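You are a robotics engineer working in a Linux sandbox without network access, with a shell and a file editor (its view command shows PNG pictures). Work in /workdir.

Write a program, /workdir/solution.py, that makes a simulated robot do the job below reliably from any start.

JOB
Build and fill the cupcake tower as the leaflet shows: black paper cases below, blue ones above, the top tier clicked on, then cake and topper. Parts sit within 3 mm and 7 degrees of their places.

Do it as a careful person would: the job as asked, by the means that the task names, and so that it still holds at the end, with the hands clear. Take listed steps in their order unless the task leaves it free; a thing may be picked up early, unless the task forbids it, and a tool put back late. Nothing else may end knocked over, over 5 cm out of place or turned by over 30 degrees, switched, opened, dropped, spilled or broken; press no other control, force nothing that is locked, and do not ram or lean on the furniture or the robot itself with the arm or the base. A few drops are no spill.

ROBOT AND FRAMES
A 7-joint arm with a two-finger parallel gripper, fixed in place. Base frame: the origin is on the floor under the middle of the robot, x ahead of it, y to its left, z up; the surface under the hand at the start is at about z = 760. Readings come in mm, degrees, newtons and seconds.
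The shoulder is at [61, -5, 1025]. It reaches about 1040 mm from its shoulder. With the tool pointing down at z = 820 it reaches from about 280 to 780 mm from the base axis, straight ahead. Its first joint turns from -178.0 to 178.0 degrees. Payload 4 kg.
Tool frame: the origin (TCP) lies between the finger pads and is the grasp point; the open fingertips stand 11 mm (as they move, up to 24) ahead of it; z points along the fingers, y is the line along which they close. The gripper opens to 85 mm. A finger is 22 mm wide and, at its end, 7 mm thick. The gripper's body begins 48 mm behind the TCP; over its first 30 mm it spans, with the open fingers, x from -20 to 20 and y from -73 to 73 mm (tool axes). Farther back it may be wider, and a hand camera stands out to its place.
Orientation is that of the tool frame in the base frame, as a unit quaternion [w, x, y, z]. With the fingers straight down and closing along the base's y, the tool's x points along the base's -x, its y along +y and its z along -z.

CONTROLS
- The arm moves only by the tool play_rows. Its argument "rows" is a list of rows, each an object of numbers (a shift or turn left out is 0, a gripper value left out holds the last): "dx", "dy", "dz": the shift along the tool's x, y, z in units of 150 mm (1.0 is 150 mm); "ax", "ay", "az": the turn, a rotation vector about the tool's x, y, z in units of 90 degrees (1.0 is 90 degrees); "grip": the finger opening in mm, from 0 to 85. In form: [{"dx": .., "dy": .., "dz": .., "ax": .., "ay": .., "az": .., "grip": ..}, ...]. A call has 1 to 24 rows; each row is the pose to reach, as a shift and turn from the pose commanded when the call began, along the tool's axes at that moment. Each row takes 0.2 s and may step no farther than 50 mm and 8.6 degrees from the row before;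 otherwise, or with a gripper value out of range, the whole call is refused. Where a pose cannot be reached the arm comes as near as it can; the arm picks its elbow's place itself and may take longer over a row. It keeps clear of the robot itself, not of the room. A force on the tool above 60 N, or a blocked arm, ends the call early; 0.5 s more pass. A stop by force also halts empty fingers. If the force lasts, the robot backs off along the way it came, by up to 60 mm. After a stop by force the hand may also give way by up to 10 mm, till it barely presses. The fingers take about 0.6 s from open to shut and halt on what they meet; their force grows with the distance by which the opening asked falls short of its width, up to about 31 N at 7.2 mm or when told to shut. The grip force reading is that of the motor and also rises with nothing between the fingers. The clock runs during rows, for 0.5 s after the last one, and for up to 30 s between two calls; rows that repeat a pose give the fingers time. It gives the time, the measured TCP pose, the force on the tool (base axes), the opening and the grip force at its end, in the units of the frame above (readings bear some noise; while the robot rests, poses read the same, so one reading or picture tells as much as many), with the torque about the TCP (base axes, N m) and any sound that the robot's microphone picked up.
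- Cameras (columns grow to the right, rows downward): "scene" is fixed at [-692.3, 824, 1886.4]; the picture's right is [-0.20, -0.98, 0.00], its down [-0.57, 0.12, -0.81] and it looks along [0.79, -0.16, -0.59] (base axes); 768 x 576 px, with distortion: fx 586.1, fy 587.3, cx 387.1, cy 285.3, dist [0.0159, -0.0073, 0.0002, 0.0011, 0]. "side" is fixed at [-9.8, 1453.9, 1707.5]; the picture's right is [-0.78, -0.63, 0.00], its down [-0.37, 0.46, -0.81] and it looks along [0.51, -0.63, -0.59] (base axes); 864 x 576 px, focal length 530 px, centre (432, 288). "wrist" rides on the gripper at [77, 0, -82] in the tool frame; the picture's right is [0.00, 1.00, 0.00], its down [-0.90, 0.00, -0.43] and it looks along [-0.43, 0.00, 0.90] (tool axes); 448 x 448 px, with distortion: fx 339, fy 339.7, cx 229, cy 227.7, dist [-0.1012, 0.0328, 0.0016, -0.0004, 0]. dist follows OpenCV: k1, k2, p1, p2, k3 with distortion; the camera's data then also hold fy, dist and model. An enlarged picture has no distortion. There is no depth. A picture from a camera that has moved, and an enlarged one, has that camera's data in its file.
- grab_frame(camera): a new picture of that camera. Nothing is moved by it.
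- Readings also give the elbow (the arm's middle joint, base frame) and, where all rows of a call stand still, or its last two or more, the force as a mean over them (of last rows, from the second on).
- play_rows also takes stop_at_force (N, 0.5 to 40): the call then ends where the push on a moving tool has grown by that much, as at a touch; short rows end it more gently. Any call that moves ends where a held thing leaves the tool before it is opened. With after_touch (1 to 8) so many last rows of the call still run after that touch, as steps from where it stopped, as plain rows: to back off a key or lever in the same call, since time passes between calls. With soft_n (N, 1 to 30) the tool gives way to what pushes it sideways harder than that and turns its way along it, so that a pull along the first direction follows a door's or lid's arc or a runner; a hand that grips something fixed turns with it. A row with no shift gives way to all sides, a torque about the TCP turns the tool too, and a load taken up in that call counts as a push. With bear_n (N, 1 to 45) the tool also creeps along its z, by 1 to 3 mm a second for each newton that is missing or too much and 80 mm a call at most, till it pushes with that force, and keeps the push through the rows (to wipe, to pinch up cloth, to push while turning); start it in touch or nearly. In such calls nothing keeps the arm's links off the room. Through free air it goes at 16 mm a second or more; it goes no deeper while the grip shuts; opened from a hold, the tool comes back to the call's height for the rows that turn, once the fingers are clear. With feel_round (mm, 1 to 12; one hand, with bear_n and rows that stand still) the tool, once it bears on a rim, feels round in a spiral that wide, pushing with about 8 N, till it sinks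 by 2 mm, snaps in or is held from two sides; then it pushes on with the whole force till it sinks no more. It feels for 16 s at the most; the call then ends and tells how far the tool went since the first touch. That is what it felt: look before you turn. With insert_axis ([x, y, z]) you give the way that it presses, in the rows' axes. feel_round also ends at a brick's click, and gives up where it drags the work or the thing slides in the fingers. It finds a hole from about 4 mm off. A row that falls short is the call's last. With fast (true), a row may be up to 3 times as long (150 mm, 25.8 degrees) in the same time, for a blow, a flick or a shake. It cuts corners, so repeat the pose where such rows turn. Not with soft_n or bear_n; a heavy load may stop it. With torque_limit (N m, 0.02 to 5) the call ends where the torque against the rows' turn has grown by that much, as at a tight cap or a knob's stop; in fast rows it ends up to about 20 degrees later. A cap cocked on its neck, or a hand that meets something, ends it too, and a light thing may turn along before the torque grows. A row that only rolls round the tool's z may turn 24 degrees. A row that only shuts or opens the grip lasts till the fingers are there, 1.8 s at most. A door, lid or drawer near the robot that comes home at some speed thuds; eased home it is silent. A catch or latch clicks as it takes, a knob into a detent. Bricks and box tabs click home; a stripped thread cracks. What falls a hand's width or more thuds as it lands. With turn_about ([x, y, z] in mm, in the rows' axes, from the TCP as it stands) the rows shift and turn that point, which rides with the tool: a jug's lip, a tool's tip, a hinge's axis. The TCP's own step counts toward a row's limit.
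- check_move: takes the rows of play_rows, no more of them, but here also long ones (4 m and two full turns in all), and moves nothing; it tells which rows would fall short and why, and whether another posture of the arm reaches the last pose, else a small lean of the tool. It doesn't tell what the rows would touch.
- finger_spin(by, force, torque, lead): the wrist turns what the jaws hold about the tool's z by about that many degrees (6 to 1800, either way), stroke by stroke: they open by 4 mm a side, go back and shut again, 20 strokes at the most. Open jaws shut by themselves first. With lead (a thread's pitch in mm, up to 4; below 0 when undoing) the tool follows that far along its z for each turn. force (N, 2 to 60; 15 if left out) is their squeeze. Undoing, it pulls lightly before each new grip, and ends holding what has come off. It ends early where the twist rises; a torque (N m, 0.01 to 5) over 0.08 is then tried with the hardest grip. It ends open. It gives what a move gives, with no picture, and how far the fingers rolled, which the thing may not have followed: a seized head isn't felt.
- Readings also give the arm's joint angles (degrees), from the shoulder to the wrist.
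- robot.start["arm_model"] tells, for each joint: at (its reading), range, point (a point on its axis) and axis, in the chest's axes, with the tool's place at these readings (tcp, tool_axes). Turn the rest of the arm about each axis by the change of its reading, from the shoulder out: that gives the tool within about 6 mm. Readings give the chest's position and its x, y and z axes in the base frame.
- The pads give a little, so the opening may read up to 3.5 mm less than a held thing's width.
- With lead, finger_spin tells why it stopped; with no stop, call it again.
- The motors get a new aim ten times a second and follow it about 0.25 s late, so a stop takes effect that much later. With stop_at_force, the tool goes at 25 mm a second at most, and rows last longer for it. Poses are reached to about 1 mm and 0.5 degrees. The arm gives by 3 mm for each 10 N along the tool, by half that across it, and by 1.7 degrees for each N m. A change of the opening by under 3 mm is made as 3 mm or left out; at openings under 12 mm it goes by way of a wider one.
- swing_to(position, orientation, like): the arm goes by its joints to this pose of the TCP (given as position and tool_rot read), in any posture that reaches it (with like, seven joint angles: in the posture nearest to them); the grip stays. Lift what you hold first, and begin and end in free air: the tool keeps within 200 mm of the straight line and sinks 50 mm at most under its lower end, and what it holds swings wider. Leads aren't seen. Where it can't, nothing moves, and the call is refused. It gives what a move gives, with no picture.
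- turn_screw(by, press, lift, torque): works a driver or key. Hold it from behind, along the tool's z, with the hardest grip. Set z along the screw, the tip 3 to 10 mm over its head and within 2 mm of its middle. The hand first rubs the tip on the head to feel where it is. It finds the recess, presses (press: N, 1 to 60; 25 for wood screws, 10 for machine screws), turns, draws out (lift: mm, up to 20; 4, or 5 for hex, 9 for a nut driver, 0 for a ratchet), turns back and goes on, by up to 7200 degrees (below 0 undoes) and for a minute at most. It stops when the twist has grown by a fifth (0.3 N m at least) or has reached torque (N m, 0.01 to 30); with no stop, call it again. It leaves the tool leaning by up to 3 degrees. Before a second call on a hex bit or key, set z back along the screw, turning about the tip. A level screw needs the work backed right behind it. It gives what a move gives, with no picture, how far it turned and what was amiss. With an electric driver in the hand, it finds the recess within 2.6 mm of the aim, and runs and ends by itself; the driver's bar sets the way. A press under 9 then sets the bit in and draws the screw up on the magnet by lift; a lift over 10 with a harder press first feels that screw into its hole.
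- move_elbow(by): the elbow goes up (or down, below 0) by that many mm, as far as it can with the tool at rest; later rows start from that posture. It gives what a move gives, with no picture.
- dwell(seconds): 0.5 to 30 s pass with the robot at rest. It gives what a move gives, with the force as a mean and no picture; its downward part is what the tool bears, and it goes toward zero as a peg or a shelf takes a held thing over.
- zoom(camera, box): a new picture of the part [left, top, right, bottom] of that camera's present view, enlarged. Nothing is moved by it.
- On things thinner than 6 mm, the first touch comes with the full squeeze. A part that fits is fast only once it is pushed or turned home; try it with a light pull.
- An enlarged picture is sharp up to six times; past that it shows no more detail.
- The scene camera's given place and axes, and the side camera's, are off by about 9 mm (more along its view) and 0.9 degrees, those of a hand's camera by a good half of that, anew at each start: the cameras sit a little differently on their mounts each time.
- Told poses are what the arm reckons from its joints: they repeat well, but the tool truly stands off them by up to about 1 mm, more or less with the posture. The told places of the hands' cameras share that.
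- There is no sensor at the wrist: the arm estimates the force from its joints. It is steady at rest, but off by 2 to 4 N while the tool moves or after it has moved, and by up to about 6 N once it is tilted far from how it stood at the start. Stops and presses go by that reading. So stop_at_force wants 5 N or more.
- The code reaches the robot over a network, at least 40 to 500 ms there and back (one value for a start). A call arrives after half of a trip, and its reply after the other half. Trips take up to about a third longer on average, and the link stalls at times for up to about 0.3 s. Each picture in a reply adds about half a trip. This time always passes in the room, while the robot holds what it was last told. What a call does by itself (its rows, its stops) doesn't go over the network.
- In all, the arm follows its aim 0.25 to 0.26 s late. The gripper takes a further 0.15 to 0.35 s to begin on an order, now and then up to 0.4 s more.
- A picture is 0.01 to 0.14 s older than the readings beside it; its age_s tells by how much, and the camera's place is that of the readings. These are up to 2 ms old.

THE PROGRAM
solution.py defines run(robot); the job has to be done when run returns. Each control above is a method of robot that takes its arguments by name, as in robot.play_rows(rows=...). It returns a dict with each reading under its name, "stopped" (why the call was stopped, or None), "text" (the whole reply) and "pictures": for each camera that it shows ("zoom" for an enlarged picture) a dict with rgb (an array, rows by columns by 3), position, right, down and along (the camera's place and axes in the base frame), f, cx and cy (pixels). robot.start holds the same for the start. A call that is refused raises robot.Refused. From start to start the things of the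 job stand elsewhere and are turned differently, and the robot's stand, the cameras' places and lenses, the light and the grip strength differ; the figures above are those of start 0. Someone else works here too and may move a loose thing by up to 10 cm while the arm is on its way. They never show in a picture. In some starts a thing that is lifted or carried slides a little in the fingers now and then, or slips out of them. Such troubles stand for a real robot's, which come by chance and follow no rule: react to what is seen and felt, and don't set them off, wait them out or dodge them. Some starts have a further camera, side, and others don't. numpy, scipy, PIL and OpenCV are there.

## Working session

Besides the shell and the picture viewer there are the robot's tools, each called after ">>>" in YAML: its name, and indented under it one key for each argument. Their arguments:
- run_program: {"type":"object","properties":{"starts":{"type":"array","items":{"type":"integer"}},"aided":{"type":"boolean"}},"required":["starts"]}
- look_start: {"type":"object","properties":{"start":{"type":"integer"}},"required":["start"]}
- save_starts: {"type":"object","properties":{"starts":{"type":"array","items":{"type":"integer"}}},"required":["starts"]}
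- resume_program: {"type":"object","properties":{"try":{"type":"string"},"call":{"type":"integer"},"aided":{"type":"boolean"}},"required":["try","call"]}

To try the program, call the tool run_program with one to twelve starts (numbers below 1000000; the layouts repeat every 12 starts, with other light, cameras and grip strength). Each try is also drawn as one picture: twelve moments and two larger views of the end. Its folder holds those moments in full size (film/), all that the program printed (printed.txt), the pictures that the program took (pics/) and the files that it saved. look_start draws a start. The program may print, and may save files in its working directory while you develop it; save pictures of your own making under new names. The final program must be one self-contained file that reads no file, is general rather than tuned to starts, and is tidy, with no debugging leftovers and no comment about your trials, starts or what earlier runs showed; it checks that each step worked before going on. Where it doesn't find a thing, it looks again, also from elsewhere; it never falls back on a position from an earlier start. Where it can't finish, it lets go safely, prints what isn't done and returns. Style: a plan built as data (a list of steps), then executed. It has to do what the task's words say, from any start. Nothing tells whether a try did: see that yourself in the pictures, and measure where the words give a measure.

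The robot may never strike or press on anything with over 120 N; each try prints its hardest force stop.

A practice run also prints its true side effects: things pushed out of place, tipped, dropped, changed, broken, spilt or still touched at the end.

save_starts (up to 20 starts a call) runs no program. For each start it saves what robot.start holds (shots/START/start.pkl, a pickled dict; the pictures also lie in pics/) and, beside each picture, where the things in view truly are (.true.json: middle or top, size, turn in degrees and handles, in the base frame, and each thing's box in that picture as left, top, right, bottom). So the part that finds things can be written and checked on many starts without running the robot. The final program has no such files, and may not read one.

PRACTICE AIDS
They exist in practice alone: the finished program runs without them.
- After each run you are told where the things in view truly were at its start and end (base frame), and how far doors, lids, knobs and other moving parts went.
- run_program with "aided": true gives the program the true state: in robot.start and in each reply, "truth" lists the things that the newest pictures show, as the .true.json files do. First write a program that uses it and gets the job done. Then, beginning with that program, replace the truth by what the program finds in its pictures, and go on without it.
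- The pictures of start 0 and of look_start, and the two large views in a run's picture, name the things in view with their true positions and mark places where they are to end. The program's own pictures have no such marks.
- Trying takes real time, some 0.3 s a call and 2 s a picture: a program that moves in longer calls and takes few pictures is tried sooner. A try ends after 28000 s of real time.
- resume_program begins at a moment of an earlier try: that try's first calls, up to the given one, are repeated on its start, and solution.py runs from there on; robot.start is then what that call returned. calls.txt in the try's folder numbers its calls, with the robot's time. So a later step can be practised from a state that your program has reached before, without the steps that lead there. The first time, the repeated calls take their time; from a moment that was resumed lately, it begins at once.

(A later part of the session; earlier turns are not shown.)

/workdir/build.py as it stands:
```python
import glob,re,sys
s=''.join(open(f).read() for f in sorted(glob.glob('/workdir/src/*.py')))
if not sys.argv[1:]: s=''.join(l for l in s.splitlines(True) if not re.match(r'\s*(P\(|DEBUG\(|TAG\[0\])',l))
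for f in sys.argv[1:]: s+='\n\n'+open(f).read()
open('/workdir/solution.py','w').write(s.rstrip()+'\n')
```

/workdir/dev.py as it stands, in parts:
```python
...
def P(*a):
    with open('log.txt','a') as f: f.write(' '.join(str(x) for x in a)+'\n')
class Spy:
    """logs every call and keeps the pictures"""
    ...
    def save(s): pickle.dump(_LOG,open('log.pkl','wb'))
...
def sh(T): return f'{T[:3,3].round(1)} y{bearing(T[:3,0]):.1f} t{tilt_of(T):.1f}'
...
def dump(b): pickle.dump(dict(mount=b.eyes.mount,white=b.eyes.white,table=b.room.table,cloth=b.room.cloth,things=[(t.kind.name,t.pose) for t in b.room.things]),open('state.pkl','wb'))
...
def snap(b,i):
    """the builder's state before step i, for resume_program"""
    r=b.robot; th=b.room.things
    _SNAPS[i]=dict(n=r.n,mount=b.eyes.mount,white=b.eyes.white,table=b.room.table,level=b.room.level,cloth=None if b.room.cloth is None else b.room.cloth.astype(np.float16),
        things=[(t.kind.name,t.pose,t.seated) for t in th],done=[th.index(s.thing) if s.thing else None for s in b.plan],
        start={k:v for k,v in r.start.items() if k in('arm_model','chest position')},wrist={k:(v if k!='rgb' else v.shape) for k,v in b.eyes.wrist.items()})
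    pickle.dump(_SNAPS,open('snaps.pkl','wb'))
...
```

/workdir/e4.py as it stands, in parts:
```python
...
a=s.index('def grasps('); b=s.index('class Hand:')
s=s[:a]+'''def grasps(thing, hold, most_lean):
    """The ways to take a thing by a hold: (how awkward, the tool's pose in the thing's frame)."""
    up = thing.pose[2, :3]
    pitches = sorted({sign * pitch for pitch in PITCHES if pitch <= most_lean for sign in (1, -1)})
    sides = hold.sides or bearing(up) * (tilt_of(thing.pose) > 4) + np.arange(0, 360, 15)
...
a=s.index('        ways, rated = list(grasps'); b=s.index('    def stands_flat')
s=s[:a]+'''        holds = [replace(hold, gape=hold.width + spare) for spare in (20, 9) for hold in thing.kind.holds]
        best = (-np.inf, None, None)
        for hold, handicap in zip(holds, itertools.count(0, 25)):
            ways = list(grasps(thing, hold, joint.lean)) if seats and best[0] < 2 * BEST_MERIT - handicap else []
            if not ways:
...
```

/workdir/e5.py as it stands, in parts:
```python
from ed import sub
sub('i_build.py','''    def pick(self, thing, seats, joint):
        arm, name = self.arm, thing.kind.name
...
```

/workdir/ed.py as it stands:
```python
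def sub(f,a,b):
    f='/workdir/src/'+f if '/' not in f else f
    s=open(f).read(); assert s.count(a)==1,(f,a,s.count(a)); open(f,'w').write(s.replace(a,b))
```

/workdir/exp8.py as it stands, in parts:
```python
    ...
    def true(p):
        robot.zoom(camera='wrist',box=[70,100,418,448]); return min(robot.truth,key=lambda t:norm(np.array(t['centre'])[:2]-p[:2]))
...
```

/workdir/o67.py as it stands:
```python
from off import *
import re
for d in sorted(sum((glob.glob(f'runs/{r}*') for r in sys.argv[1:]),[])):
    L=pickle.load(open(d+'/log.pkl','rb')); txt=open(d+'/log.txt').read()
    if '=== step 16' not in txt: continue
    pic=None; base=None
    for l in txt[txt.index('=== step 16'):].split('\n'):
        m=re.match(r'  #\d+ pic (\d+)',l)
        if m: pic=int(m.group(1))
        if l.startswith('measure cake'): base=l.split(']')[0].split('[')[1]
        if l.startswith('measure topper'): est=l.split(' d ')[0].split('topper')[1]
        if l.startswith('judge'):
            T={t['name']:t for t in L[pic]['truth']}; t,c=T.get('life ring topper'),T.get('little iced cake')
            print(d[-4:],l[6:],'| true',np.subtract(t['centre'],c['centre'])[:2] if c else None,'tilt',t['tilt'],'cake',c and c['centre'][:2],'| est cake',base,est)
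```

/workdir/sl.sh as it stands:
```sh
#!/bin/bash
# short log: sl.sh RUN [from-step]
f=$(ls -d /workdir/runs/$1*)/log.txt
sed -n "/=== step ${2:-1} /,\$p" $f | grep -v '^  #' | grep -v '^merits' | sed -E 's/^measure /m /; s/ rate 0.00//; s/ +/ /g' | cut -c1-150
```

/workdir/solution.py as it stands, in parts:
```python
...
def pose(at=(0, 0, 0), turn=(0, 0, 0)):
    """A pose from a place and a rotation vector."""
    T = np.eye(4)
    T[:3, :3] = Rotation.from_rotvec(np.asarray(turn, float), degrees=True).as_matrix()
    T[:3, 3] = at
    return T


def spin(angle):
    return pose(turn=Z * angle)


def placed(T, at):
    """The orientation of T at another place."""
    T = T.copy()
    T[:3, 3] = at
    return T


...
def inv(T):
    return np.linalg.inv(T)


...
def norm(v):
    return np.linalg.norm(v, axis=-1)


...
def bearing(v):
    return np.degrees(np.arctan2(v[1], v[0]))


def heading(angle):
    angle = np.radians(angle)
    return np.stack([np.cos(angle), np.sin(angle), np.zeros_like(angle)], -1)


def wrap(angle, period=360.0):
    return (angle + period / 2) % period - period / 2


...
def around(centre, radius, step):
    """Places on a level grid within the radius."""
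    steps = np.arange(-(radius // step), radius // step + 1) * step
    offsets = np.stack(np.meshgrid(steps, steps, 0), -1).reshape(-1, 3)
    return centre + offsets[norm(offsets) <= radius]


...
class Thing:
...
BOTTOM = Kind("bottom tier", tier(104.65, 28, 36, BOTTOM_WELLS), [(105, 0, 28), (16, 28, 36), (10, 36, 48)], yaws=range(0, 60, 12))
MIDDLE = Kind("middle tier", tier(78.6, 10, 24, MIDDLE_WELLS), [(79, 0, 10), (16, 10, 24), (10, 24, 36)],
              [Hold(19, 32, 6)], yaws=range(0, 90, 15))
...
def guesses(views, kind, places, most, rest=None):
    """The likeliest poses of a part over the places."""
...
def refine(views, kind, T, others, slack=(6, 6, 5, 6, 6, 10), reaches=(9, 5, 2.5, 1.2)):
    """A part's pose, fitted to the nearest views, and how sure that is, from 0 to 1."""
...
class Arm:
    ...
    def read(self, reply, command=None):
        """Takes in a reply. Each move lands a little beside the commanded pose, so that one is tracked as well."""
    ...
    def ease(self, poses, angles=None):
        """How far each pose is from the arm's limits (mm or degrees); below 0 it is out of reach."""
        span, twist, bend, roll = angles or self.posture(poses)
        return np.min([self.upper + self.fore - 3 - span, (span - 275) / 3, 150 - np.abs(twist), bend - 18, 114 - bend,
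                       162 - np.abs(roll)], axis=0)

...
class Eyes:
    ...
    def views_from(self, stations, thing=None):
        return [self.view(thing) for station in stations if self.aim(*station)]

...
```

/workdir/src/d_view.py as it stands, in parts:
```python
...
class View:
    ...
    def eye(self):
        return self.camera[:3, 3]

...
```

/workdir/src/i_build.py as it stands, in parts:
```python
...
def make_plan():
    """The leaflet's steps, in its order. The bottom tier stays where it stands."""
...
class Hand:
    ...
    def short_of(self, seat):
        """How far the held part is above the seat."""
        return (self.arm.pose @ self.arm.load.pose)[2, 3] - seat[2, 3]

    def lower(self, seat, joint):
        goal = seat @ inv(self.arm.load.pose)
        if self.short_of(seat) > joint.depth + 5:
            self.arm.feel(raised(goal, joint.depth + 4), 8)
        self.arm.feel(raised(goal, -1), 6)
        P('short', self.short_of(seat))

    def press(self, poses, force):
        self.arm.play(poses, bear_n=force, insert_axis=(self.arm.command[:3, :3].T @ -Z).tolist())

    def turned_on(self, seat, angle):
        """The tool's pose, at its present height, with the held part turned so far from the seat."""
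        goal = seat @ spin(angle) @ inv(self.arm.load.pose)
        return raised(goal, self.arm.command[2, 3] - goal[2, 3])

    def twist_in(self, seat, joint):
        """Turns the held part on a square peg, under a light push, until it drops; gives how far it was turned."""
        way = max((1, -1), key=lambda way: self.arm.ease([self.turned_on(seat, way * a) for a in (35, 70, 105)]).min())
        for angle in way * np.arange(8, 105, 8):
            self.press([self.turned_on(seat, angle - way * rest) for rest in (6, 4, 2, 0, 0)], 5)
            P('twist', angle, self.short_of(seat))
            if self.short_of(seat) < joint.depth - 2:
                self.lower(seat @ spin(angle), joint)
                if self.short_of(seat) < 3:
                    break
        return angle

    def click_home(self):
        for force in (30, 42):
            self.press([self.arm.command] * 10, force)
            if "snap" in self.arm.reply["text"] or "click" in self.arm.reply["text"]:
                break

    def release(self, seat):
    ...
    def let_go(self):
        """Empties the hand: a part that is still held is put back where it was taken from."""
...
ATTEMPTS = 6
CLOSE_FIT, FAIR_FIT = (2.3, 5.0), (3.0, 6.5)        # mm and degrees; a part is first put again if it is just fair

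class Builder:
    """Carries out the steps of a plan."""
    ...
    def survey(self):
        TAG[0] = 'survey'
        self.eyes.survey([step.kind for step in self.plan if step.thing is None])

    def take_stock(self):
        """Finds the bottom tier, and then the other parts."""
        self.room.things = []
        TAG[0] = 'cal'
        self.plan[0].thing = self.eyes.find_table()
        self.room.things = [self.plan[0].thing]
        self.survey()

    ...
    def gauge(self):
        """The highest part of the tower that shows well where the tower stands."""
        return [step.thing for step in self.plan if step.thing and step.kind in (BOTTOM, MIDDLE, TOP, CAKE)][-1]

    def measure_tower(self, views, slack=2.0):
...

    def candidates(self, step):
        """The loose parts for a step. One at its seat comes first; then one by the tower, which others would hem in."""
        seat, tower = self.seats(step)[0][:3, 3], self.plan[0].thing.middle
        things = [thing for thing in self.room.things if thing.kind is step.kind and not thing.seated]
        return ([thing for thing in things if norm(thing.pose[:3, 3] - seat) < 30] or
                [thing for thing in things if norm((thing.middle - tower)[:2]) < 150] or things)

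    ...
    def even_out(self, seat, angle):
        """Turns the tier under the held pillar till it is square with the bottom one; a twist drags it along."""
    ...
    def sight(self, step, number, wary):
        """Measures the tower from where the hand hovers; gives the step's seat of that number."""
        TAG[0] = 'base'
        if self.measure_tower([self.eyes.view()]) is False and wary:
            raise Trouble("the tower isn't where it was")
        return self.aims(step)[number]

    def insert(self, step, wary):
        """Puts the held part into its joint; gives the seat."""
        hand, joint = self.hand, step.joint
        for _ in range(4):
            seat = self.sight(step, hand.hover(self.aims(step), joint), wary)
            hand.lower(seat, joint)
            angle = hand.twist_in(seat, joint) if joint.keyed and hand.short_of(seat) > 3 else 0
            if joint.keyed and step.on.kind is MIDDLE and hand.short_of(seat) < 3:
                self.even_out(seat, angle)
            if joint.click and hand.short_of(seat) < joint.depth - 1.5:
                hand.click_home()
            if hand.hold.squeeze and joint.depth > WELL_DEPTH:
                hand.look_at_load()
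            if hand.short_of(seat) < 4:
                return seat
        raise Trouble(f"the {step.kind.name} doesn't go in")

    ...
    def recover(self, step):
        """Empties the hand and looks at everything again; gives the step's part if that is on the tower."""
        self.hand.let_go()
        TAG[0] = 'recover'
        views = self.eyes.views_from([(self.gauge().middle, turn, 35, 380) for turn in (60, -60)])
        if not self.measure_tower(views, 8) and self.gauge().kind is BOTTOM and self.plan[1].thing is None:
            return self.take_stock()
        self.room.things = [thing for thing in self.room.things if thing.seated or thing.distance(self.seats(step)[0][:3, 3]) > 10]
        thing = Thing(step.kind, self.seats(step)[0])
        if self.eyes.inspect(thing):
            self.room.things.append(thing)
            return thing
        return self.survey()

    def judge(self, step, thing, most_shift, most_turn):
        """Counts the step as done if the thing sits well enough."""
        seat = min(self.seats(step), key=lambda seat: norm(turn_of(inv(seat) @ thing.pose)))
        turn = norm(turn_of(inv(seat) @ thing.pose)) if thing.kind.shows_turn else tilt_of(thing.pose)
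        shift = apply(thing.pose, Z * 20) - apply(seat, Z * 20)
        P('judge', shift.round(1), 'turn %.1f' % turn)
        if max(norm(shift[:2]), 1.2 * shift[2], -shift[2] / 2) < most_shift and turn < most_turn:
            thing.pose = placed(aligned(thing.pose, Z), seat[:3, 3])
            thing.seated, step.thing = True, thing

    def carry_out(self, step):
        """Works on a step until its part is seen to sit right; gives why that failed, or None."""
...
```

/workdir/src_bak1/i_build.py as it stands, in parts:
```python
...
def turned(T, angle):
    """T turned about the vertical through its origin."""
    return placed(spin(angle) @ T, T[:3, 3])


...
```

```bash
cd /workdir && export OMP_NUM_THREADS=1 && for r in 040_start1002 040_start1003 040_start1013; do echo $r; python3 o67.py $r; done; cat o65.py
```

```text
040_start1002
1002 [ 0.5 -0.6  0.6] turn 5.4 | true [2. 0.] tilt 5 cake [348.0, 478.0] | est cake 346.  478.2 963.9  [344.6 477.3 989.6] y-121.4 t5.4
1002 [-1.5 -1.   0. ] turn 2.0 | true [-2. -1.] tilt 3 cake [348.0, 478.0] | est cake 345.7 478.8 964.4  [344.7 478.2 989.4] y-121.6 t2.0
1002 [-0.2 -1.7 -0.5] turn 4.2 | true [-1. -1.] tilt 3 cake [347.0, 478.0] | est cake 345.3 479.7 964.2  [345.9 478.7 988.7] y-119.2 t3.3
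1002 [ 0.5 -0.6  0.4] turn 3.3 | true [1. 0.] tilt 2 cake [347.0, 478.0] | est cake 345.1 478.7 964.2  [344.7 477.4 989.7] y-121.4 t3.2
1002 [-0.5 -0.4 -0.7] turn 3.6 | true [-2.  0.] tilt 3 cake [347.0, 478.0] | est cake 344.8 479.4 964.5  [345.2 479.2 988.8] y-119.4 t2.7
1002 [-0.2 -2.5 -0.3] turn 5.9 | true [ 0. -3.] tilt 6 cake [347.0, 478.0] | est cake 344.3 479.3 964.7  [343.6 478.8 989.4] y-120.7 t5.7
1002 [-0.9 -0.4 -0.3] turn 3.5 | true [-1.  1.] tilt 3 cake [346.0, 478.0] | est cake 344.6 479.1 964.8  [344.4 477.8 989.5] y-121.1 t3.4
040_start1003
1003 [-1.3 -0.9  0.2] turn 3.7 | true [-1. -2.] tilt 4 cake [525.0, 10.0] | est cake 525.2   9.6 963.3  [524.6   9.8 988.6] y88.4 t3.7
1003 [ 0.2 -0.6  0.5] turn 0.5 | true [0. 0.] tilt 0 cake [525.0, 10.0] | est cake 524.6  10.  963.3  [525.    9.5 988.7] y88.3 t0.5
1003 [-0.3 -1.1  1. ] turn 3.9 | true [ 0. -2.] tilt 3 cake [525.0, 10.0] | est cake 524.4  10.2 963.2  [523.6  10.3 989.2] y87.9 t3.9
1003 [-1.1 -0.7  0.2] turn 1.9 | true [-2.  0.] tilt 3 cake [525.0, 10.0] | est cake 524.3  10.5 963.1  [523.9   9.9 988.4] y88.0 t1.9
1003 [-0.6  0.3  0.6] turn 2.5 | true [-1.  1.] tilt 3 cake [524.0, 10.0] | est cake 523.5  10.2 963.2  [523.6   9.9 988.8] y88.5 t2.5
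040_start1013
1013 [ 0.4 -0.2  2.1] turn 1.6 | true [ 1. -1.] tilt 2 cake [388.0, 461.0] | est cake 389.3 460.3 962.5  [389.4 460.4 989.6] y128.8 t1.5
1013 [1.1 1.3 2.6] turn 3.3 | true [2. 1.] tilt 4 cake [388.0, 461.0] | est cake 389.2 460.2 962.4  [389.3 461.  990. ] y129.8 t3.2
1013 [ 0.1 -0.5  2.1] turn 2.0 | true [ 1. -2.] tilt 3 cake [388.0, 461.0] | est cake 389.4 460.5 962.4  [389.2 460.6 989.5] y129.6 t1.9
1013 [ 0.4 -0.3  2. ] turn 1.4 | true [ 0. -1.] tilt 1 cake [388.0, 461.0] | est cake 389.2 460.4 962.4  [389.7 460.5 989.4] y128.8 t1.3
1013 [ 0.1 -0.2  2. ] turn 3.6 | true [-1. -1.] tilt 3 cake [388.0, 461.0] | est cake 389.1 460.4 962.4  [390.4 460.6 989.4] y128.7 t3.6
1013 [-0.8  2.5  1.8] turn 3.4 | true [-1.  1.] tilt 4 cake [388.0, 461.0] | est cake 389.3 460.3 962.4  [389.6 462.9 989.2] y130.3 t3.2
1013 [ 0.7 -0.4  2.2] turn 3.4 | true [ 1. -2.] tilt 4 cake [388.0, 461.0] | est cake 389.  460.2 962.3  [388.7 460.5 989.6] y129.4 t3.4
1013 [1.2 0.  2.1] turn 0.8 | true [1. 0.] tilt 2 cake [388.0, 460.0] | est cake 389.2 460.4 962.2  [390.2 460.6 989.4] y128.9 t0.8
1013 [-1.3  0.8  1.8] turn 4.2 | true [-2.  1.] tilt 5 cake [388.0, 460.0] | est cake 389.3 460.3 962.2  [389.1 460.4 989.1] y131.3 t3.7
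1013 [-0.2 -0.4  2.8] turn 2.8 | true [-1. -1.] tilt 2 cake [388.0, 460.0] | est cake 388.8 460.2 962.3  [389.4 460.4 990.1] y129.6 t2.7
1013 [-0.1  2.1  1.7] turn 3.0 | true [-2.  2.] tilt 4 cake [388.0, 460.0] | est cake 388.9 459.9 962.2  [389.8 462.1 989. ] y129.4 t3.0
1013 [1.5 0.5 1.9] turn 2.4 | true [2. 1.] tilt 4 cake [388.0, 460.0] | est cake 389.1 460.1 962.3  [389.8 460.5 989.1] y129.7 t2.4
import glob,re,sys,numpy as np,collections
H={'black case':27,'blue case':27,'cake':22,'topper':34,'pillar':37,'middle':18,'top tier':20}
R=collections.defaultdict(list)
for f in sorted(sum((glob.glob(f'runs/{r}*/log.txt') for r in sys.argv[1:]),[])):
    ls=[l for l in open(f) if not l.startswith('  #')]
    for a,b,c in zip(ls,ls[1:],ls[2:]):
        if c.startswith('judge') and b.startswith('measure') and not a.startswith('measure'):
            k=[k for k in H if k in b][0]; v=[np.array(x.split(),float) for x in re.findall(r'\[([^\]]*)\]',b)]; j=np.array(re.findall(r'\[([^\]]*)\]',c)[0].split(),float)
            m=j+np.cross(np.radians(v[2]),[0,0,H[k]]); R[k].append((np.hypot(*j[:2]),np.hypot(*m[:2]),float(c.split()[-1])))
for k,v in R.items():
    v=np.array(v); print(k,len(v),'origin',np.percentile(v[:,0],[50,90,98,100]).round(1),'middle',np.percentile(v[:,1],[50,90,98,100]).round(1),'turn',np.percentile(v[:,2],[50,90,98]).round(1))
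```

```bash
cd /workdir && for d in runs/040* runs/039* runs/036* runs/034* runs/032*; do awk '/^=== step/{s=$3} s==14&&/^short/{printf "[%.1f] ", $2} s==14&&/bear_n/{match($0,/bear_n.: [0-9]+/); printf "%s ", substr($0,RSTART+9,RLENGTH-9)} s==14&&/heard/{match($0,/heard[^]]*/); printf "<%s> ", substr($0,RSTART,RLENGTH)} s==14&&/^judge/{printf "J%s ", $0} END{print ""}' $d/log.txt; done | cut -c1-150; export OMP_NUM_THREADS=1; python3 o65.py 039 040 034 036
```

```text
[1.3] 30 <heard: snap'> Jjudge [0.  1.1 1.2] turn 1.0 
[1.2] 30 <heard: snap'> Jjudge [1.1 0.5 0.2] turn 0.3 
[1.3] 30 <heard: snap'> Jjudge [ 0.1  0.4 -0.5] turn 0.3 

[1.3] 30 <heard: snap'> Jjudge [ 0.7  1.3 -0.2] turn 0.1 
[0.9] 30 <heard: snap'> Jjudge [ 0.5 -0.1  0.2] turn 0.7 
[1.1] 30 <heard: snap'> Jjudge [ 0.1  0.3 -0.1] turn 0.1 
[1.1] 30 <heard: snap'> Jjudge [ 0.3 -0.1  0.1] turn 0.5 
[0.6] 30 <heard: snap'> Jjudge [ 0.6  0.1 -0.5] turn 0.3 
[1.1] 30 <heard: snap'> Jjudge [ 0.3 -0.2 -0.4] turn 0.2 
[1.3] 30 <heard: snap'> Jjudge [0.8 1.  0.3] turn 0.2 
[0.9] 30 <heard: snap'> Jjudge [0.5 0.3 0.2] turn 0.1 
[1.0] 30 <heard: snap'> Jjudge [1.4 0.4 0.5] turn 0.1 
[1.4] 30 <heard: snap'> Jjudge [1.  0.2 0.1] turn 0.1 
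[1.2] 30 <heard: snap'> Jjudge [0.4 0.9 0.4] turn 0.1 
[1.6] 30 <heard: snap'> Jjudge [-0.2  0.2 -0.5] turn 0.1 
[1.1] 30 <heard: snap'> Jjudge [-0.1  0.2  0.1] turn 0.4 
<heard: thud'> [0.9] 30 <heard: snap'> Jjudge [-0.4  1.   1. ] turn 0.9 
[0.4] 30 <heard: snap', 'stops so far: 1'> Jjudge [0.9 0.6 0.7] turn 1.1 
<heard: thud'> [1.4] 30 <heard: snap'> Jjudge [ 0.4  0.7 -0.2] turn 0.5 
<heard: thud'> <heard: thud'> 
<heard: thud'> [0.9] 30 <heard: snap'> Jjudge [ 0.3  0.5 -0.2] turn 0.3 
[0.8] 30 <heard: snap'> Jjudge [ 0.5  0.3 -0.5] turn 0.0 
<heard: thud'> [0.2] 30 <heard: snap'> Jjudge [ 0.3  0.  -0.7] turn 0.3 
[0.8] 30 <heard: snap'> Jjudge [ 0.6  0.1 -0.9] turn 0.4 

[1.8] 30 <heard: snap'> Jjudge [ 0.1  0.2 -0.2] turn 0.3 
[0.8] 30 <heard: snap'> Jjudge [ 0.4  0.3 -0.4] turn 0.1 

[1.0] 30 <heard: snap'> Jjudge [ 0.6  0.9 -0.1] turn 0.2 
[1.6] 30 <heard: snap'> Jjudge [ 0.8  1.1 -0.4] turn 0.1 
[1.0] 30 <heard: snap'> Jjudge [ 0.2  0.7 -0.6] turn 0.2 

[1.4] 30 <heard: snap'> Jjudge [0.7 0.1 0.6] turn 0.5 
[0.3] 30 <heard: snap'> Jjudge [ 0.7 -0.1  0.3] turn 0.2 
[2.6] 30 <heard: snap'> Jjudge [0.3 0.5 0.2] turn 0.2 
[1.6] 30 <heard: snap'> Jjudge [ 0.8  0.3 -0. ] turn 0.3 
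[1.1] 30 <heard: snap'> Jjudge [0.5 0.5 0.4] turn 0.1 
[0.3] 30 <heard: snap'> Jjudge [0.2 0.1 0.1] turn 0.4 
[1.2] 30 <heard: snap'> Jjudge [ 0.6  0.4 -0.1] turn 0.3 
[6.3] 30 <heard: snap'> [-0.1] 30 42 Jjudge [-0.1  0.4 -0.1] turn 0.2 
[1.7] 30 <heard: snap'> Jjudge [-0.1  0.3 -0. ] turn 0.2 
[1.0] 30 <heard: snap'> Jjudge [0.7 0.  1. ] turn 0.3 
[1.1] 30 <heard: snap'> Jjudge [ 0.8 -0.4  0.3] turn 0.4 
[1.0] 30 <heard: snap'> Jjudge [ 0.5 -0.7  0.1] turn 0.1 
[1.6] 30 <heard: snap'> Jjudge [0.4 0.3 0.2] turn 0.5 
[1.3] 30 <heard: snap'> Jjudge [0.8 0.3 0.5] turn 1.0 
pillar 70 origin [0.5 0.8 1.  1.4] middle [0.5 1.  1.4 1.6] turn [0.4 0.9 1.2]
black case 191 origin [0.9 1.7 2.1 2.6] middle [0.6 1.2 1.7 1.9] turn [1.6 2.7 3. ]
middle 36 origin [0.6 1.  2.6 2.7] middle [0.5 0.9 2.5 2.6] turn [0.2 0.4 0.6]
blue case 128 origin [1.1 2.  2.4 3.8] middle [0.9 1.6 2.1 3.3] turn [1.6 2.7 6.1]
top tier 33 origin [0.7 1.3 1.5 1.5] middle [0.7 1.3 1.5 1.5] turn [0.2 0.7 1. ]
cake 33 origin [0.6 1.  1.4 1.5] middle [0.6 0.9 1.2 1.3] turn [0.2 0.5 0.9]
topper 48 origin [1.4 3.1 3.7 4. ] middle [2.  5.  5.9 5.9] turn [ 3.6  6.  45.8]
```

```bash
cd /workdir && cat ed.py && cat > e1.py <<'EOF'
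from ed import sub
sub('i_build.py','''    def twist_in(self, seat, joint):
        """Turns the held part on a square peg, under a light push, until it drops; gives how far it was turned."""
        way = max((1, -1), key=lambda way: self.arm.ease([self.turned_on(seat, way * a) for a in (35, 70, 105)]).min())
        for angle in way * np.arange(8, 105, 8):
            self.press([self.turned_on(seat, angle - way * rest) for rest in (6, 4, 2, 0, 0)], 5)
            P('twist', angle, self.short_of(seat))
            if self.short_of(seat) < joint.depth - 2:
                self.lower(seat @ spin(angle), joint)
                if self.short_of(seat) < 3:
                    break
        return angle

    def click_home(self):
        for force in (30, 42):
            self.press([self.arm.command] * 10, force)
            if "snap" in self.arm.reply["text"] or "click" in self.arm.reply["text"]:
                break
''','''    def work_in(self, seat, joint):
        """Turns the held part on a square peg until that is in, and rocks it if it then binds; gives how far it was turned."""
        way = max((1, -1), key=lambda way: self.arm.ease([self.turned_on(seat, way * a) for a in (35, 70, 105)]).min())
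        for angle in way * np.arange(0, 105, 8):
            if angle:
                self.press([self.turned_on(seat, angle - way * back) for back in (6, 4, 2, 0, 0)], 5)
                P('twist', angle, self.short_of(seat))
                if self.short_of(seat) < joint.depth - 2:
                    self.lower(seat @ spin(angle), joint)
            if 3 < self.short_of(seat) < joint.depth - 2.5:
                self.press([self.turned_on(seat, angle - way * back) for back in (1, 3, 1, 0, -1) * 2], 12)
                P('rock', angle, self.short_of(seat))
            if self.short_of(seat) < joint.depth / 2:
                break
        return angle

    def click_home(self):
        """Presses the held part down; tells whether it was heard to click."""
        for force in (30, 42):
            self.press([self.arm.command] * 10, force)
            if "snap" in self.arm.reply["text"] or "click" in self.arm.reply["text"]:
                return True
        return False
''')
sub('i_build.py','''            angle = hand.twist_in(seat, joint) if joint.keyed and hand.short_of(seat) > 3 else 0
            if joint.keyed and step.on.kind is MIDDLE and hand.short_of(seat) < 3:
                self.even_out(seat, angle)
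            if joint.click and hand.short_of(seat) < joint.depth - 1.5:
                hand.click_home()
''','''            angle = hand.work_in(seat, joint) if joint.keyed else 0
            if joint.keyed and step.on.kind is MIDDLE and hand.short_of(seat) < 4:
                self.even_out(seat, angle)
            if joint.click and hand.short_of(seat) < joint.depth - 1.5 and hand.click_home():
                return seat
''')
sub('i_build.py','CLOSE_FIT, FAIR_FIT = (2.3, 5.0), (3.0, 6.5)        # mm and degrees; a part is first put again if it is just fair',
 '''CLOSE_FIT, FAIR_FIT = (2.9, 5.0), (3.8, 6.5)        # mm and degrees, as seen; a part is first put again if it is just fair''')
sub('i_build.py','if max(norm(shift[:2]), 1.2 * shift[2], -shift[2] / 2) < most_shift and turn < most_turn:','if max(norm(shift[:2]), shift[2], -shift[2] / 2) < most_shift and turn < most_turn:')
sub('i_build.py','''        if not self.measure_tower(views, 8) and self.gauge().kind is BOTTOM and self.plan[1].thing is None:
            return self.take_stock()
''','''        if not self.measure_tower(views, 8):
            if self.plan[1].thing is None:
                return self.take_stock()
            self.seek_tower()
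''')
sub('i_build.py','''    def candidates(self, step):''','''    def seek_tower(self):
        """Looks from farther off for a tower that has been shifted or turned."""
        bottom, tower = self.plan[0].thing, [thing for thing in self.room.things if thing.seated]
        views = self.eyes.views_from([(bottom.middle, turn, 35, 460) for turn in (70, -70)])

        def attempt(start):
            parts = [Thing(thing.kind, start @ inv(bottom.pose) @ thing.pose) for thing in tower if thing is not bottom]
            T, met = refine(views, BOTTOM, start, parts, (8, 8, .5, .3, .3, 8), (13, 8, 4, 2, 1))
            P('seek', sh(T), met)
            return np.nan_to_num(met), T

        places = [T[:3, 3] for T in [bottom.pose, *guesses(views, BOTTOM, around(bottom.pose[:3, 3], 130, 6), 1)]]
        met, T = max((attempt(placed(bottom.pose, at) @ spin(yaw)) for at in places for yaw in (0, 20, -20)), key=lambda found: found[0])
        if met > .45:
            move = T @ inv(bottom.pose)
            for thing in tower:
                thing.pose = move @ thing.pose

    def candidates(self, step):''')
EOF
python3 e1.py && cat > exp15.py <<'EOF'
# falsifies the believed tower pose before some steps
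SKIP=(4,5,6,12,13)
def run(robot):
    robot=Spy(robot); b=Builder(robot,make_plan()); rng=np.random.default_rng(1)
    try:
        for i,step in enumerate(b.plan):
            if i in SKIP: continue
            if i in (3,8,11,15):
                c=b.plan[0].thing.pose; true=c.copy(); M=pose(heading(rng.uniform(0,360))*rng.uniform(20,90))@c@spin(rng.uniform(-25,25))@inv(c)
                for t in b.room.things:
                    if t.seated: t.pose=M@t.pose
                P('FALSE',sh(true),'->',sh(b.plan[0].thing.pose))
                b.recover(step); P('FOUND',sh(b.plan[0].thing.pose))
                if norm(b.plan[0].thing.pose[:3,3]-true[:3,3])>3 or abs(wrap(bearing(true[:3,0])-bearing(b.plan[0].thing.pose[:3,0])))>3:
                    print('missed',i); M=true@inv(b.plan[0].thing.pose)
                    for t in b.room.things:
                        if t.seated: t.pose=M@t.pose
                    b.survey()
            snap(b,i); P('=== step',i,step.kind.name,'call',robot.n); f=b.carry_out(step)
            if i==0: dump(b)
            if f: b.hand.let_go(); P('FAILED',f); print('FAILED',i,f); break
        else: print('DONE')
    finally: robot.save()
EOF
python3 build.py dev.py exp15.py && python3 -c "import ast;ast.parse(open('solution.py').read())"
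```

```text
def sub(f,a,b):
    f='/workdir/src/'+f if '/' not in f else f
    s=open(f).read(); assert s.count(a)==1,(f,a,s.count(a)); open(f,'w').write(s.replace(a,b))
```

>>> run_program:
  starts: [64]
  aided: true

```text
start 64: the program ran to its end; ended at 1162 s after 492 calls; force stops 0; side effects: none; picture: runs/041_start64/film.png
truly, at the start (base frame, mm): bottom tier middle [463.0, 448.0, 784.0], turned -46.0 degrees; mini chocolate cupcake middle [180.0, 664.0, 793.0], turned -127.0 degrees; mini chocolate cupcake middle [296.0, 666.0, 793.0], turned -44.0 degrees; mini chocolate cupcake middle [197.0, 526.0, 793.0], turned -66.0 degrees; mini chocolate cupcake middle [342.0, 593.0, 793.0], turned 49.0 degrees; mini chocolate cupcake middle [39.0, 670.0, 793.0], turned -10.0 degrees; mini chocolate cupcake middle [127.0, 620.0, 793.0], turned -139.0 degrees; mini vanilla cupcake middle [244.0, 721.0, 793.0], turned -69.0 degrees; mini vanilla cupcake middle [136.0, 723.0, 793.0], turned -32.0 degrees; mini vanilla cupcake middle [272.0, 563.0, 793.0], turned -15.0 degrees; mini vanilla cupcake middle [280.0, 438.0, 781.0], turned 38.0 degrees; red banded pillar middle [486.0, 231.0, 806.0], turned -179.0 degrees; blue banded pillar middle [542.0, 193.0, 804.0], turned -36.0 degrees; middle tier middle [631.0, 268.0, 787.0], turned -43.0 degrees; little iced cake middle [608.0, 86.0, 791.0], turned -23.0 degrees; life ring topper middle [691.0, 59.0, 804.0], turned -43.0 degrees
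truly, at the end (base frame, mm): bottom tier middle [463.0, 448.0, 784.0], turned -46.0 degrees; mini chocolate cupcake middle [180.0, 664.0, 793.0], turned -127.0 degrees; mini chocolate cupcake middle [296.0, 666.0, 793.0], turned -44.0 degrees; mini chocolate cupcake middle [197.0, 526.0, 793.0], turned -66.0 degrees; mini chocolate cupcake middle [537.0, 467.0, 807.0], turned -50.0 degrees; mini chocolate cupcake middle [515.0, 393.0, 807.0], turned -45.0 degrees; mini chocolate cupcake middle [441.0, 375.0, 807.0], turned -47.0 degrees; mini vanilla cupcake middle [244.0, 721.0, 793.0], turned -69.0 degrees; mini vanilla cupcake middle [463.0, 396.0, 887.0], turned -52.0 degrees; mini vanilla cupcake middle [412.0, 449.0, 887.0], turned -47.0 degrees; mini vanilla cupcake middle [280.0, 438.0, 781.0], turned 38.0 degrees; red banded pillar middle [463.0, 448.0, 833.0], turned -137.0 degrees; blue banded pillar middle [463.0, 449.0, 917.0], turned 44.0 degrees; middle tier middle [463.0, 449.0, 876.0], turned 45.0 degrees; little iced cake middle [463.0, 449.0, 986.0], turned -24.0 degrees; life ring topper middle [462.0, 451.0, 1023.0], turned -46.0 degrees
DONE
```

```bash
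cd /workdir && ./sl.sh 041 1 | grep -E '^(===|FALSE|FOUND|seek|short|rock|twist|judge|TROUBLE|survey|lean|dragged)' | cut -c1-120
```

```text
=== step 1 red banded pillar call 39
short -0.551050242014071
judge [ 0.2 0. -0.8] turn 0.7
=== step 2 cupcake in a black case call 63
short -0.1246154133515347
judge [ 0.1 -1.5 0.1] turn 3.4
FALSE [463.6 449.1 759.8] y-46.3 t0.2 -> [377.3 442.7 759.8] y-64.1 t0.2
seek [372.5 439.6 759.9] y-60.9 t0.2 0.15031645569620253
seek [380.9 447. 760. ] y-39.8 t0.2 0.06564885496183206
seek [376.2 442.2 759.8] y-81.0 t0.1 0.09076682316118936
seek [464. 449.4 759.5] y-70.2 t0.1 0.27330173775671407
seek [464. 449.6 760.1] y-46.4 t0.2 0.7593167701863354
seek [464.1 449.4 759.5] y-81.8 t0.2 0.3006535947712418
survey 14 14 0
FOUND [464. 449.6 760.1] y-46.4 t0.2
=== step 3 cupcake in a black case call 120
short -1.2981594474764506
judge [-1. 0.4 0.6] turn 2.6
=== step 7 cupcake in a black case call 142
short -0.21400530034588883
judge [-0.4 -1.1 0.2] turn 0.8
FALSE [464.2 449. 760.1] y-46.3 t0.1 -> [503.9 435.7 760.1] y-50.2 t0.1
seek [509.2 431.4 760.1] y-49.8 t0.1 0.0872093023255814
seek [508.2 435.4 760. ] y-34.0 t0.1 0.07952286282306163
seek [504.9 437.7 760.1] y-70.8 t0.2 0.0767590618336887
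seek [464. 449.3 759.8] y-46.4 t0.2 0.725050916496945
seek [464. 449.2 759.5] y-23.0 t0.1 0.29684601113172543
seek [463.9 449.2 759.5] y-71.5 t0.1 0.328125
survey 12 12 0
FOUND [464. 449.3 759.8] y-46.4 t0.2
=== step 8 middle tier call 202
short -0.06226152872284274
judge [ 0.2 -0.3 0.3] turn 0.3
=== step 9 blue banded pillar call 224
short 12.346296776196823
twist 8 12.347711983348177
twist 16 12.547486417162645
twist 24 12.44522424070658
twist 32 12.546105434347965
twist 40 6.145599171576123
short 0.34634957528737687
dragged 2.5493920027383865
dragged 2.1517507591183858
dragged 1.0781833200248911
judge [0.1 0.3 0.2] turn 0.3
=== step 10 cupcake in a blue case call 256
short -1.0608878028677964
judge [ 0.6 -0.9 0. ] turn 1.9
FALSE [463.6 448.9 759.8] y-46.4 t0.2 -> [486.4 405.9 759.8] y-43.9 t0.2
seek [482.9 407.2 759.8] y-37.4 t0.2 0.07163323782234957
seek [487.6 408.9 759.8] y-26.4 t0.2 0.06896551724137931
seek [483.2 407.9 759.8] y-64.8 t0.2 0.06521739130434782
seek [463.5 449.3 759.7] y-46.6 t0.2 0.7610619469026548
seek [463.6 449.5 759.5] y-22.5 t0.3 0.42857142857142855
seek [463.6 449.3 759.6] y-65.1 t0.2 0.47003154574132494
survey 9 9 0
FOUND [463.5 449.3 759.7] y-46.6 t0.2
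=== step 11 cupcake in a blue case call 315
short -0.44843961979711366
judge [-0.9 -0.3 1. ] turn 4.5
=== step 14 top tier call 336
short 1.6297829618898731
judge [ 0.1 0.3 -0.4] turn 0.2
FALSE [463.5 448.9 759.7] y-46.6 t0.2 -> [535.2 461.5 759.7] y-44.7 t0.2
seek [534.9 461.4 759.7] y-48.7 t0.2 0.08943089430894309
seek [535.3 459.4 759.8] y-22.2 t0.2 0.10743801652892562
seek [533.2 461.2 759.7] y-62.5 t0.2 0.08280254777070063
seek [464.1 449.3 760. ] y-46.5 t0.2 0.7916666666666666
seek [464.1 449.5 759.6] y-21.4 t0.2 0.47720364741641336
seek [464. 449.5 759.7] y-65.1 t0.2 0.477124183006536
survey 7 7 0
FOUND [464.1 449.3 760. ] y-46.5 t0.2
=== step 15 cake call 392
short 0.08046456087038223
judge [ 0.4 0.5 -0.6] turn 0.8
=== step 16 topper call 415
short -0.3650304668632316
short 1.1396048883576668
lean back 5.703048235061012
lean back 4.511617426043359
judge [-0.7 0.4 0.4] turn 3.0
```

```bash
cd /workdir && cat > exp16.py <<'EOF'
# sets the red pillar on with wrong aims
def run(robot):
    robot=Spy(robot); b=Builder(robot,make_plan()); off=[np.eye(4)]; sight=b.sight
    b.sight=lambda *a: sight(*a)@off[0]
    try:
        b.carry_out(b.plan[0]); step=b.plan[1]
        for d,yaw in ((1.0,0),(1.4,2),(1.8,-2),(2.4,0),(0,6),(0,-6),(1.2,4),(3.2,0)):
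            off[0]=pose(heading(yaw*40+d*100)*d)@spin(yaw)
            if step.thing: step.thing.seated=False; step.thing=None
            P('=== step 1 ',d,yaw,'call',robot.n); f=b.carry_out(step)
            P('true',[(t['name'][:3],t['centre'],t.get('turn') or t.get('yaw')) for t in robot.truth if t['name'][:3] in('bot','red')])
            if f: b.hand.let_go(); P('FAILED',f); print('FAILED',f); break
        else: print('DONE')
    finally: robot.save()
EOF
python3 build.py dev.py exp16.py
```

```text
(no output)
```

>>> run_program:
  starts: [64]
  aided: true

```text
start 64: the program ran to its end; ended at 667 s after 338 calls; force stops 0; side effects: none; picture: runs/042_start64/film.png
truly, at the start (base frame, mm): bottom tier middle [463.0, 448.0, 784.0], turned -46.0 degrees; mini chocolate cupcake middle [180.0, 664.0, 793.0], turned -127.0 degrees; mini chocolate cupcake middle [296.0, 666.0, 793.0], turned -44.0 degrees; mini chocolate cupcake middle [197.0, 526.0, 793.0], turned -66.0 degrees; mini chocolate cupcake middle [342.0, 593.0, 793.0], turned 49.0 degrees; mini chocolate cupcake middle [39.0, 670.0, 793.0], turned -10.0 degrees; mini chocolate cupcake middle [127.0, 620.0, 793.0], turned -139.0 degrees; mini vanilla cupcake middle [244.0, 721.0, 793.0], turned -69.0 degrees; mini vanilla cupcake middle [136.0, 723.0, 793.0], turned -32.0 degrees; mini vanilla cupcake middle [272.0, 563.0, 793.0], turned -15.0 degrees; mini vanilla cupcake middle [280.0, 438.0, 781.0], turned 38.0 degrees; red banded pillar middle [486.0, 231.0, 806.0], turned -179.0 degrees; blue banded pillar middle [542.0, 193.0, 804.0], turned -36.0 degrees; middle tier middle [631.0, 268.0, 787.0], turned -43.0 degrees; little iced cake middle [608.0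, 86.0, 791.0], turned -23.0 degrees; life ring topper middle [691.0, 59.0, 804.0], turned -43.0 degrees
truly, at the end (base frame, mm): bottom tier middle [461.0, 448.0, 784.0], turned -44.0 degrees; mini chocolate cupcake middle [180.0, 664.0, 793.0], turned -127.0 degrees; mini chocolate cupcake middle [296.0, 666.0, 793.0], turned -44.0 degrees; mini chocolate cupcake middle [197.0, 526.0, 793.0], turned -66.0 degrees; mini chocolate cupcake middle [342.0, 593.0, 793.0], turned 49.0 degrees; mini chocolate cupcake middle [39.0, 670.0, 793.0], turned -10.0 degrees; mini chocolate cupcake middle [127.0, 620.0, 793.0], turned -139.0 degrees; mini vanilla cupcake middle [244.0, 721.0, 793.0], turned -69.0 degrees; mini vanilla cupcake middle [136.0, 723.0, 793.0], turned -32.0 degrees; mini vanilla cupcake middle [272.0, 563.0, 793.0], turned -15.0 degrees; mini vanilla cupcake middle [280.0, 438.0, 781.0], turned 38.0 degrees; red banded pillar middle [461.0, 448.0, 833.0], turned -46.0 degrees; blue banded pillar middle [542.0, 193.0, 804.0], turned -36.0 degrees; middle tier middle [631.0, 268.0, 787.0], turned -43.0 degrees; little iced cake middle [608.0, 86.0, 791.0], turned -23.0 degrees; life ring topper middle [691.0, 59.0, 804.0], turned -43.0 degrees
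DONE
```

```bash
cd /workdir && ./sl.sh 042 1 | grep -E '^(===|short|rock|twist|judge|TROUBLE|survey|m bottom)' | sed -E 's/([0-9]\.[0-9])[0-9]+/\1/g; s/ d \[.*met/ met/' | cut -c1-70 | paste -sd' ' | sed 's/=== /\n/g'
```

```text
step 1 1.0 0 call 39 m bottom tier [464.1 449.2 760.1] y-46.3 t0.2 met 0.7 rate 0.8 short 0.0 judge [-0.2 0.1 -0.3] turn 0.4 
step 1 1.4 2 call 63 m bottom tier [463.9 449. 760.1] y-46.3 t0.2 met 0.7 rate 0.9 short -0.9 judge [ 0.3 0.3 -0.6] turn 0.4 
step 1 1.8 -2 call 90 m bottom tier [464.1 449. 760.2] y-46.3 t0.2 met 0.7 rate 0.8 short -0.2 judge [-0.7 0.2 -1. ] turn 0.5 
step 1 2.4 0 call 116 m bottom tier [463.9 448.9 760. ] y-46.3 t0.3 met 0.7 rate 0.9 short 11.3 twist 8 10.2 twist 16 10.0 twist 24 10.4 twist 32 10.7 twist 40 11.0 twist 48 11.3 twist 56 11.3 twist 64 11.3 twist 72 11.0 twist 80 11.1 twist 88 11.0 twist 96 9.5 short 10.0 twist 104 10.6 m bottom tier [463.9 449.2 759.9] y-46.3 t0.1 met 0.9 rate 0.8 short -0.6 judge [-0.1 -0.2 0.3] turn 0.5 
step 1 0 6 call 161 m bottom tier [463.9 449. 760. ] y-46.3 t0.2 met 0.7 rate 0.9 short 10.3 twist 8 10.8 twist 16 11.2 twist 24 11.4 twist 32 11.5 twist 40 11.6 twist 48 11.5 twist 56 11.2 twist 64 10.9 twist 72 10.7 twist 80 10.0 twist 88 6.3 short 6.0 rock 88 -0.2 judge [-0.3 -0.1 -0.4] turn 0.4 
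step 1 0 -6 call 199 m bottom tier [464.3 448.9 760.2] y-46.3 t0.2 met 0.7 rate 0.8 short 8.5 rock 0 -1.0 judge [-0.4 -0.2 -0.8] turn 0.1 
step 1 1.2 4 call 227 m bottom tier [463.6 448.6 760.3] y-46.5 t0.3 met 0.7 rate 0.9 short 9.6 twist 8 10.1 twist 16 10.5 twist 24 11.0 twist 32 11.4 twist 40 11.3 twist 48 11.3 twist 56 11.3 twist 64 11.3 twist 72 9.9 short 10.0 twist 80 9.1 short -0.7 judge [-0.1 0.1 -0.2] turn 0.5 
step 1 3.2 0 call 264 m bottom tier [464. 448.9 760.1] y-46.5 t0.3 met 0.7 rate 0.9 short 10.7 twist 8 9.8 short 10.0 twist 16 10.6 twist 24 11.0 twist 32 11.3 twist 40 11.6 twist 48 11.5 twist 56 11.3 twist 64 11.5 twist 72 11.3 twist 80 11.3 twist 88 9.7 short 11.5 twist 96 9.6 short 9.3 rock 96 4.2 m bottom tier [461.7 448.8 760. ] y-44.2 t0.1 met 0.8 rate 0.8 short 11.0 twist 8 9.6 short 9.8 twist 16 10.3 twist 24 10.7 twist 32 11.2 twist 40 11.2 twist 48 11.2 twist 56 11.1 twist 64 11.2 twist 72 11.1 twist 80 11.1 twist 88 10.4 twist 96 9.9 short 10.2 twist 104 10.2 m bottom tier [461.4 448.7 759.8] y-44.2 t0.1 met 0.7 rate 0.8 short 10.1 twist -8 5.7 short 0.8 judge [-0.1 0.1 0.5] turn 0.8
```

```bash
cd /workdir && python3 build.py && wc solution.py && python3 -c "import ast;ast.parse(open('solution.py').read())"; python3 -m pyflakes solution.py 2>&1 | head; awk 'length>128{print FILENAME": "FNR": "length}' solution.py; grep -nE "\bP\(|DEBUG|TAG|sh\(|print" solution.py; head -14 solution.py
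```

```text
 1706 11211 87290 solution.py
python3.13: No module named pyflakes
solution.py: 293: 131
solution.py: 486: 130
solution.py: 645: 130
solution.py: 906: 129
solution.py: 1038: 138
solution.py: 1054: 131
solution.py: 1076: 130
solution.py: 1242: 129
solution.py: 1292: 129
solution.py: 1294: 129
solution.py: 1558: 137
solution.py: 1664: 131
1704:            print(f"Stopped, as {failure}. Not done: " + ", ".join(later.kind.name for later in plan[number:]))
1706:    print("The tower is built, and each part was seen to sit right.")
import copy
import itertools
from collections import Counter
from dataclasses import dataclass, field, replace
from functools import cached_property

import cv2
import numpy as np
from scipy.ndimage import distance_transform_edt, gaussian_filter1d, map_coordinates
from scipy.spatial.transform import Rotation

# ---------------------------------------------------------------- poses (4 x 4; mm, degrees)

X, Y, Z = np.eye(3)
```

```bash
cd /workdir && awk 'length>126{print FILENAME":"FNR": "$0}' src/*.py; cat > lint.py <<'EOF'
import ast,re,builtins,collections
s=open('solution.py').read(); t=ast.parse(s)
words=collections.Counter(re.findall(r'[A-Za-z_]\w*',re.sub(r'(""".*?"""|#[^\n]*)','',s,flags=re.S)))
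defs=set()
for n in ast.walk(t):
    if isinstance(n,(ast.FunctionDef,ast.ClassDef)): defs.add(n.name)
    if isinstance(n,ast.Name) and isinstance(n.ctx,ast.Store): defs.add(n.id)
    if isinstance(n,ast.arg): defs.add(n.arg)
    if isinstance(n,ast.alias): defs.add(n.asname or n.name)
    if isinstance(n,ast.ExceptHandler) and n.name: defs.add(n.name)
    if isinstance(n,ast.Attribute) and isinstance(n.ctx,ast.Store): defs.add(n.attr)
print('once',[d for d in defs if words[d]==1])
print('undefined',{n.id for n in ast.walk(t) if isinstance(n,ast.Name) and n.id not in defs and not hasattr(builtins,n.id)})
for f in ast.walk(t):
    if isinstance(f,ast.FunctionDef):
        st={n.id for n in ast.walk(f) if isinstance(n,ast.Name) and isinstance(n.ctx,ast.Store)}|{a.arg for a in f.args.args}
        ld={n.id for n in ast.walk(f) if isinstance(n,ast.Name) and isinstance(n.ctx,ast.Load)}
        u=st-ld-{'_','self'}
        if u: print('unused in',f.name,u)
print('long',[i+1 for i,l in enumerate(s.split('\n')) if len(l)>128])
EOF
python3 lint.py
```

```text
src/c_kinds.py:113: BOTTOM = Kind("bottom tier", tier(104.65, 28, 36, BOTTOM_WELLS), [(105, 0, 28), (16, 28, 36), (10, 36, 48)], yaws=range(0, 60, 12))
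src/d_view.py:175:     slope = gaussian_filter1d(np.einsum("nkc,nsc->snk", profile, steps), width, order=1, mode="nearest").max(axis=0) * width * 2.5
src/f_find.py:61:         views = sorted((view for view in views if view.shows(view.project(middle))), key=lambda view: norm(view.eye - middle))[:4]
src/g_arm.py:126:         forearm = Rotation.from_euler("ZY", np.c_[np.arctan2(wrist[:, 1], wrist[:, 0]), np.arccos(wrist[:, 2] / span) + corner])
src/g_arm.py:170:                 ways.append(([start, over[0], *upright, over[1], goal], [near_start, *[MARGIN] * (1 + len(upright)), near_goal]))
src/h_eyes.py:70:             (-90, 40, 340), (-90, 25, 210), (-140, 5, 330), (180, 0, 330), (160, 25, 210), (140, 15, 330), (90, 35, 340), (60, 25, 210))])
src/h_eyes.py:86:             grounds.append(([view.without(higher, tier) for view in views], around(apply(tier.pose, Z * (top - 2)), radius, GRID)))
src/h_eyes.py:109:         self.room.cloth = GRID * np.where(bare, distance_transform_edt(bare) - .5, .5 - distance_transform_edt(~bare))[1:-1, 1:-1]
src/h_eyes.py:159:         """Sees how the held part, which may be squashed, slid or swung, sits in the fingers; gives the view if it is there."""
src/i_build.py:84:             gap = np.min([self.room.clearance(backed(poses[able], d), hand_balls(opening), ignore) for d in (0, 22, 45)], axis=0)
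src/i_build.py:135:             if eyes.measure(thing, views, (4, 4, .7, 1, 1, 5) if self.stands_flat(thing) else (2, 2, 1, 1.5, 1.5, 2)) or checked:
src/i_build.py:137:                 if norm(backed(goal, HOVER)[:3, 3] - hover[:3, 3]) < 9 and self.merit([goal], arm.opening, [thing])[0] > -np.inf:
src/i_build.py:256:         """Turns the held part on a square peg until that is in, and rocks it if it then binds; gives how far it was turned."""
src/i_build.py:409:         met, T = max((attempt(placed(bottom.pose, at) @ spin(yaw)) for at in places for yaw in (0, 20, -20)), key=lambda found: found[0])
src/i_build.py:522:         self.room.things = [thing for thing in self.room.things if thing.seated or thing.distance(self.seats(step)[0][:3, 3]) > 10]
once []
undefined set()
unused in edges {'z'}
long [293, 486, 645, 906, 1038, 1054, 1076, 1242, 1292, 1294, 1558, 1664]
```

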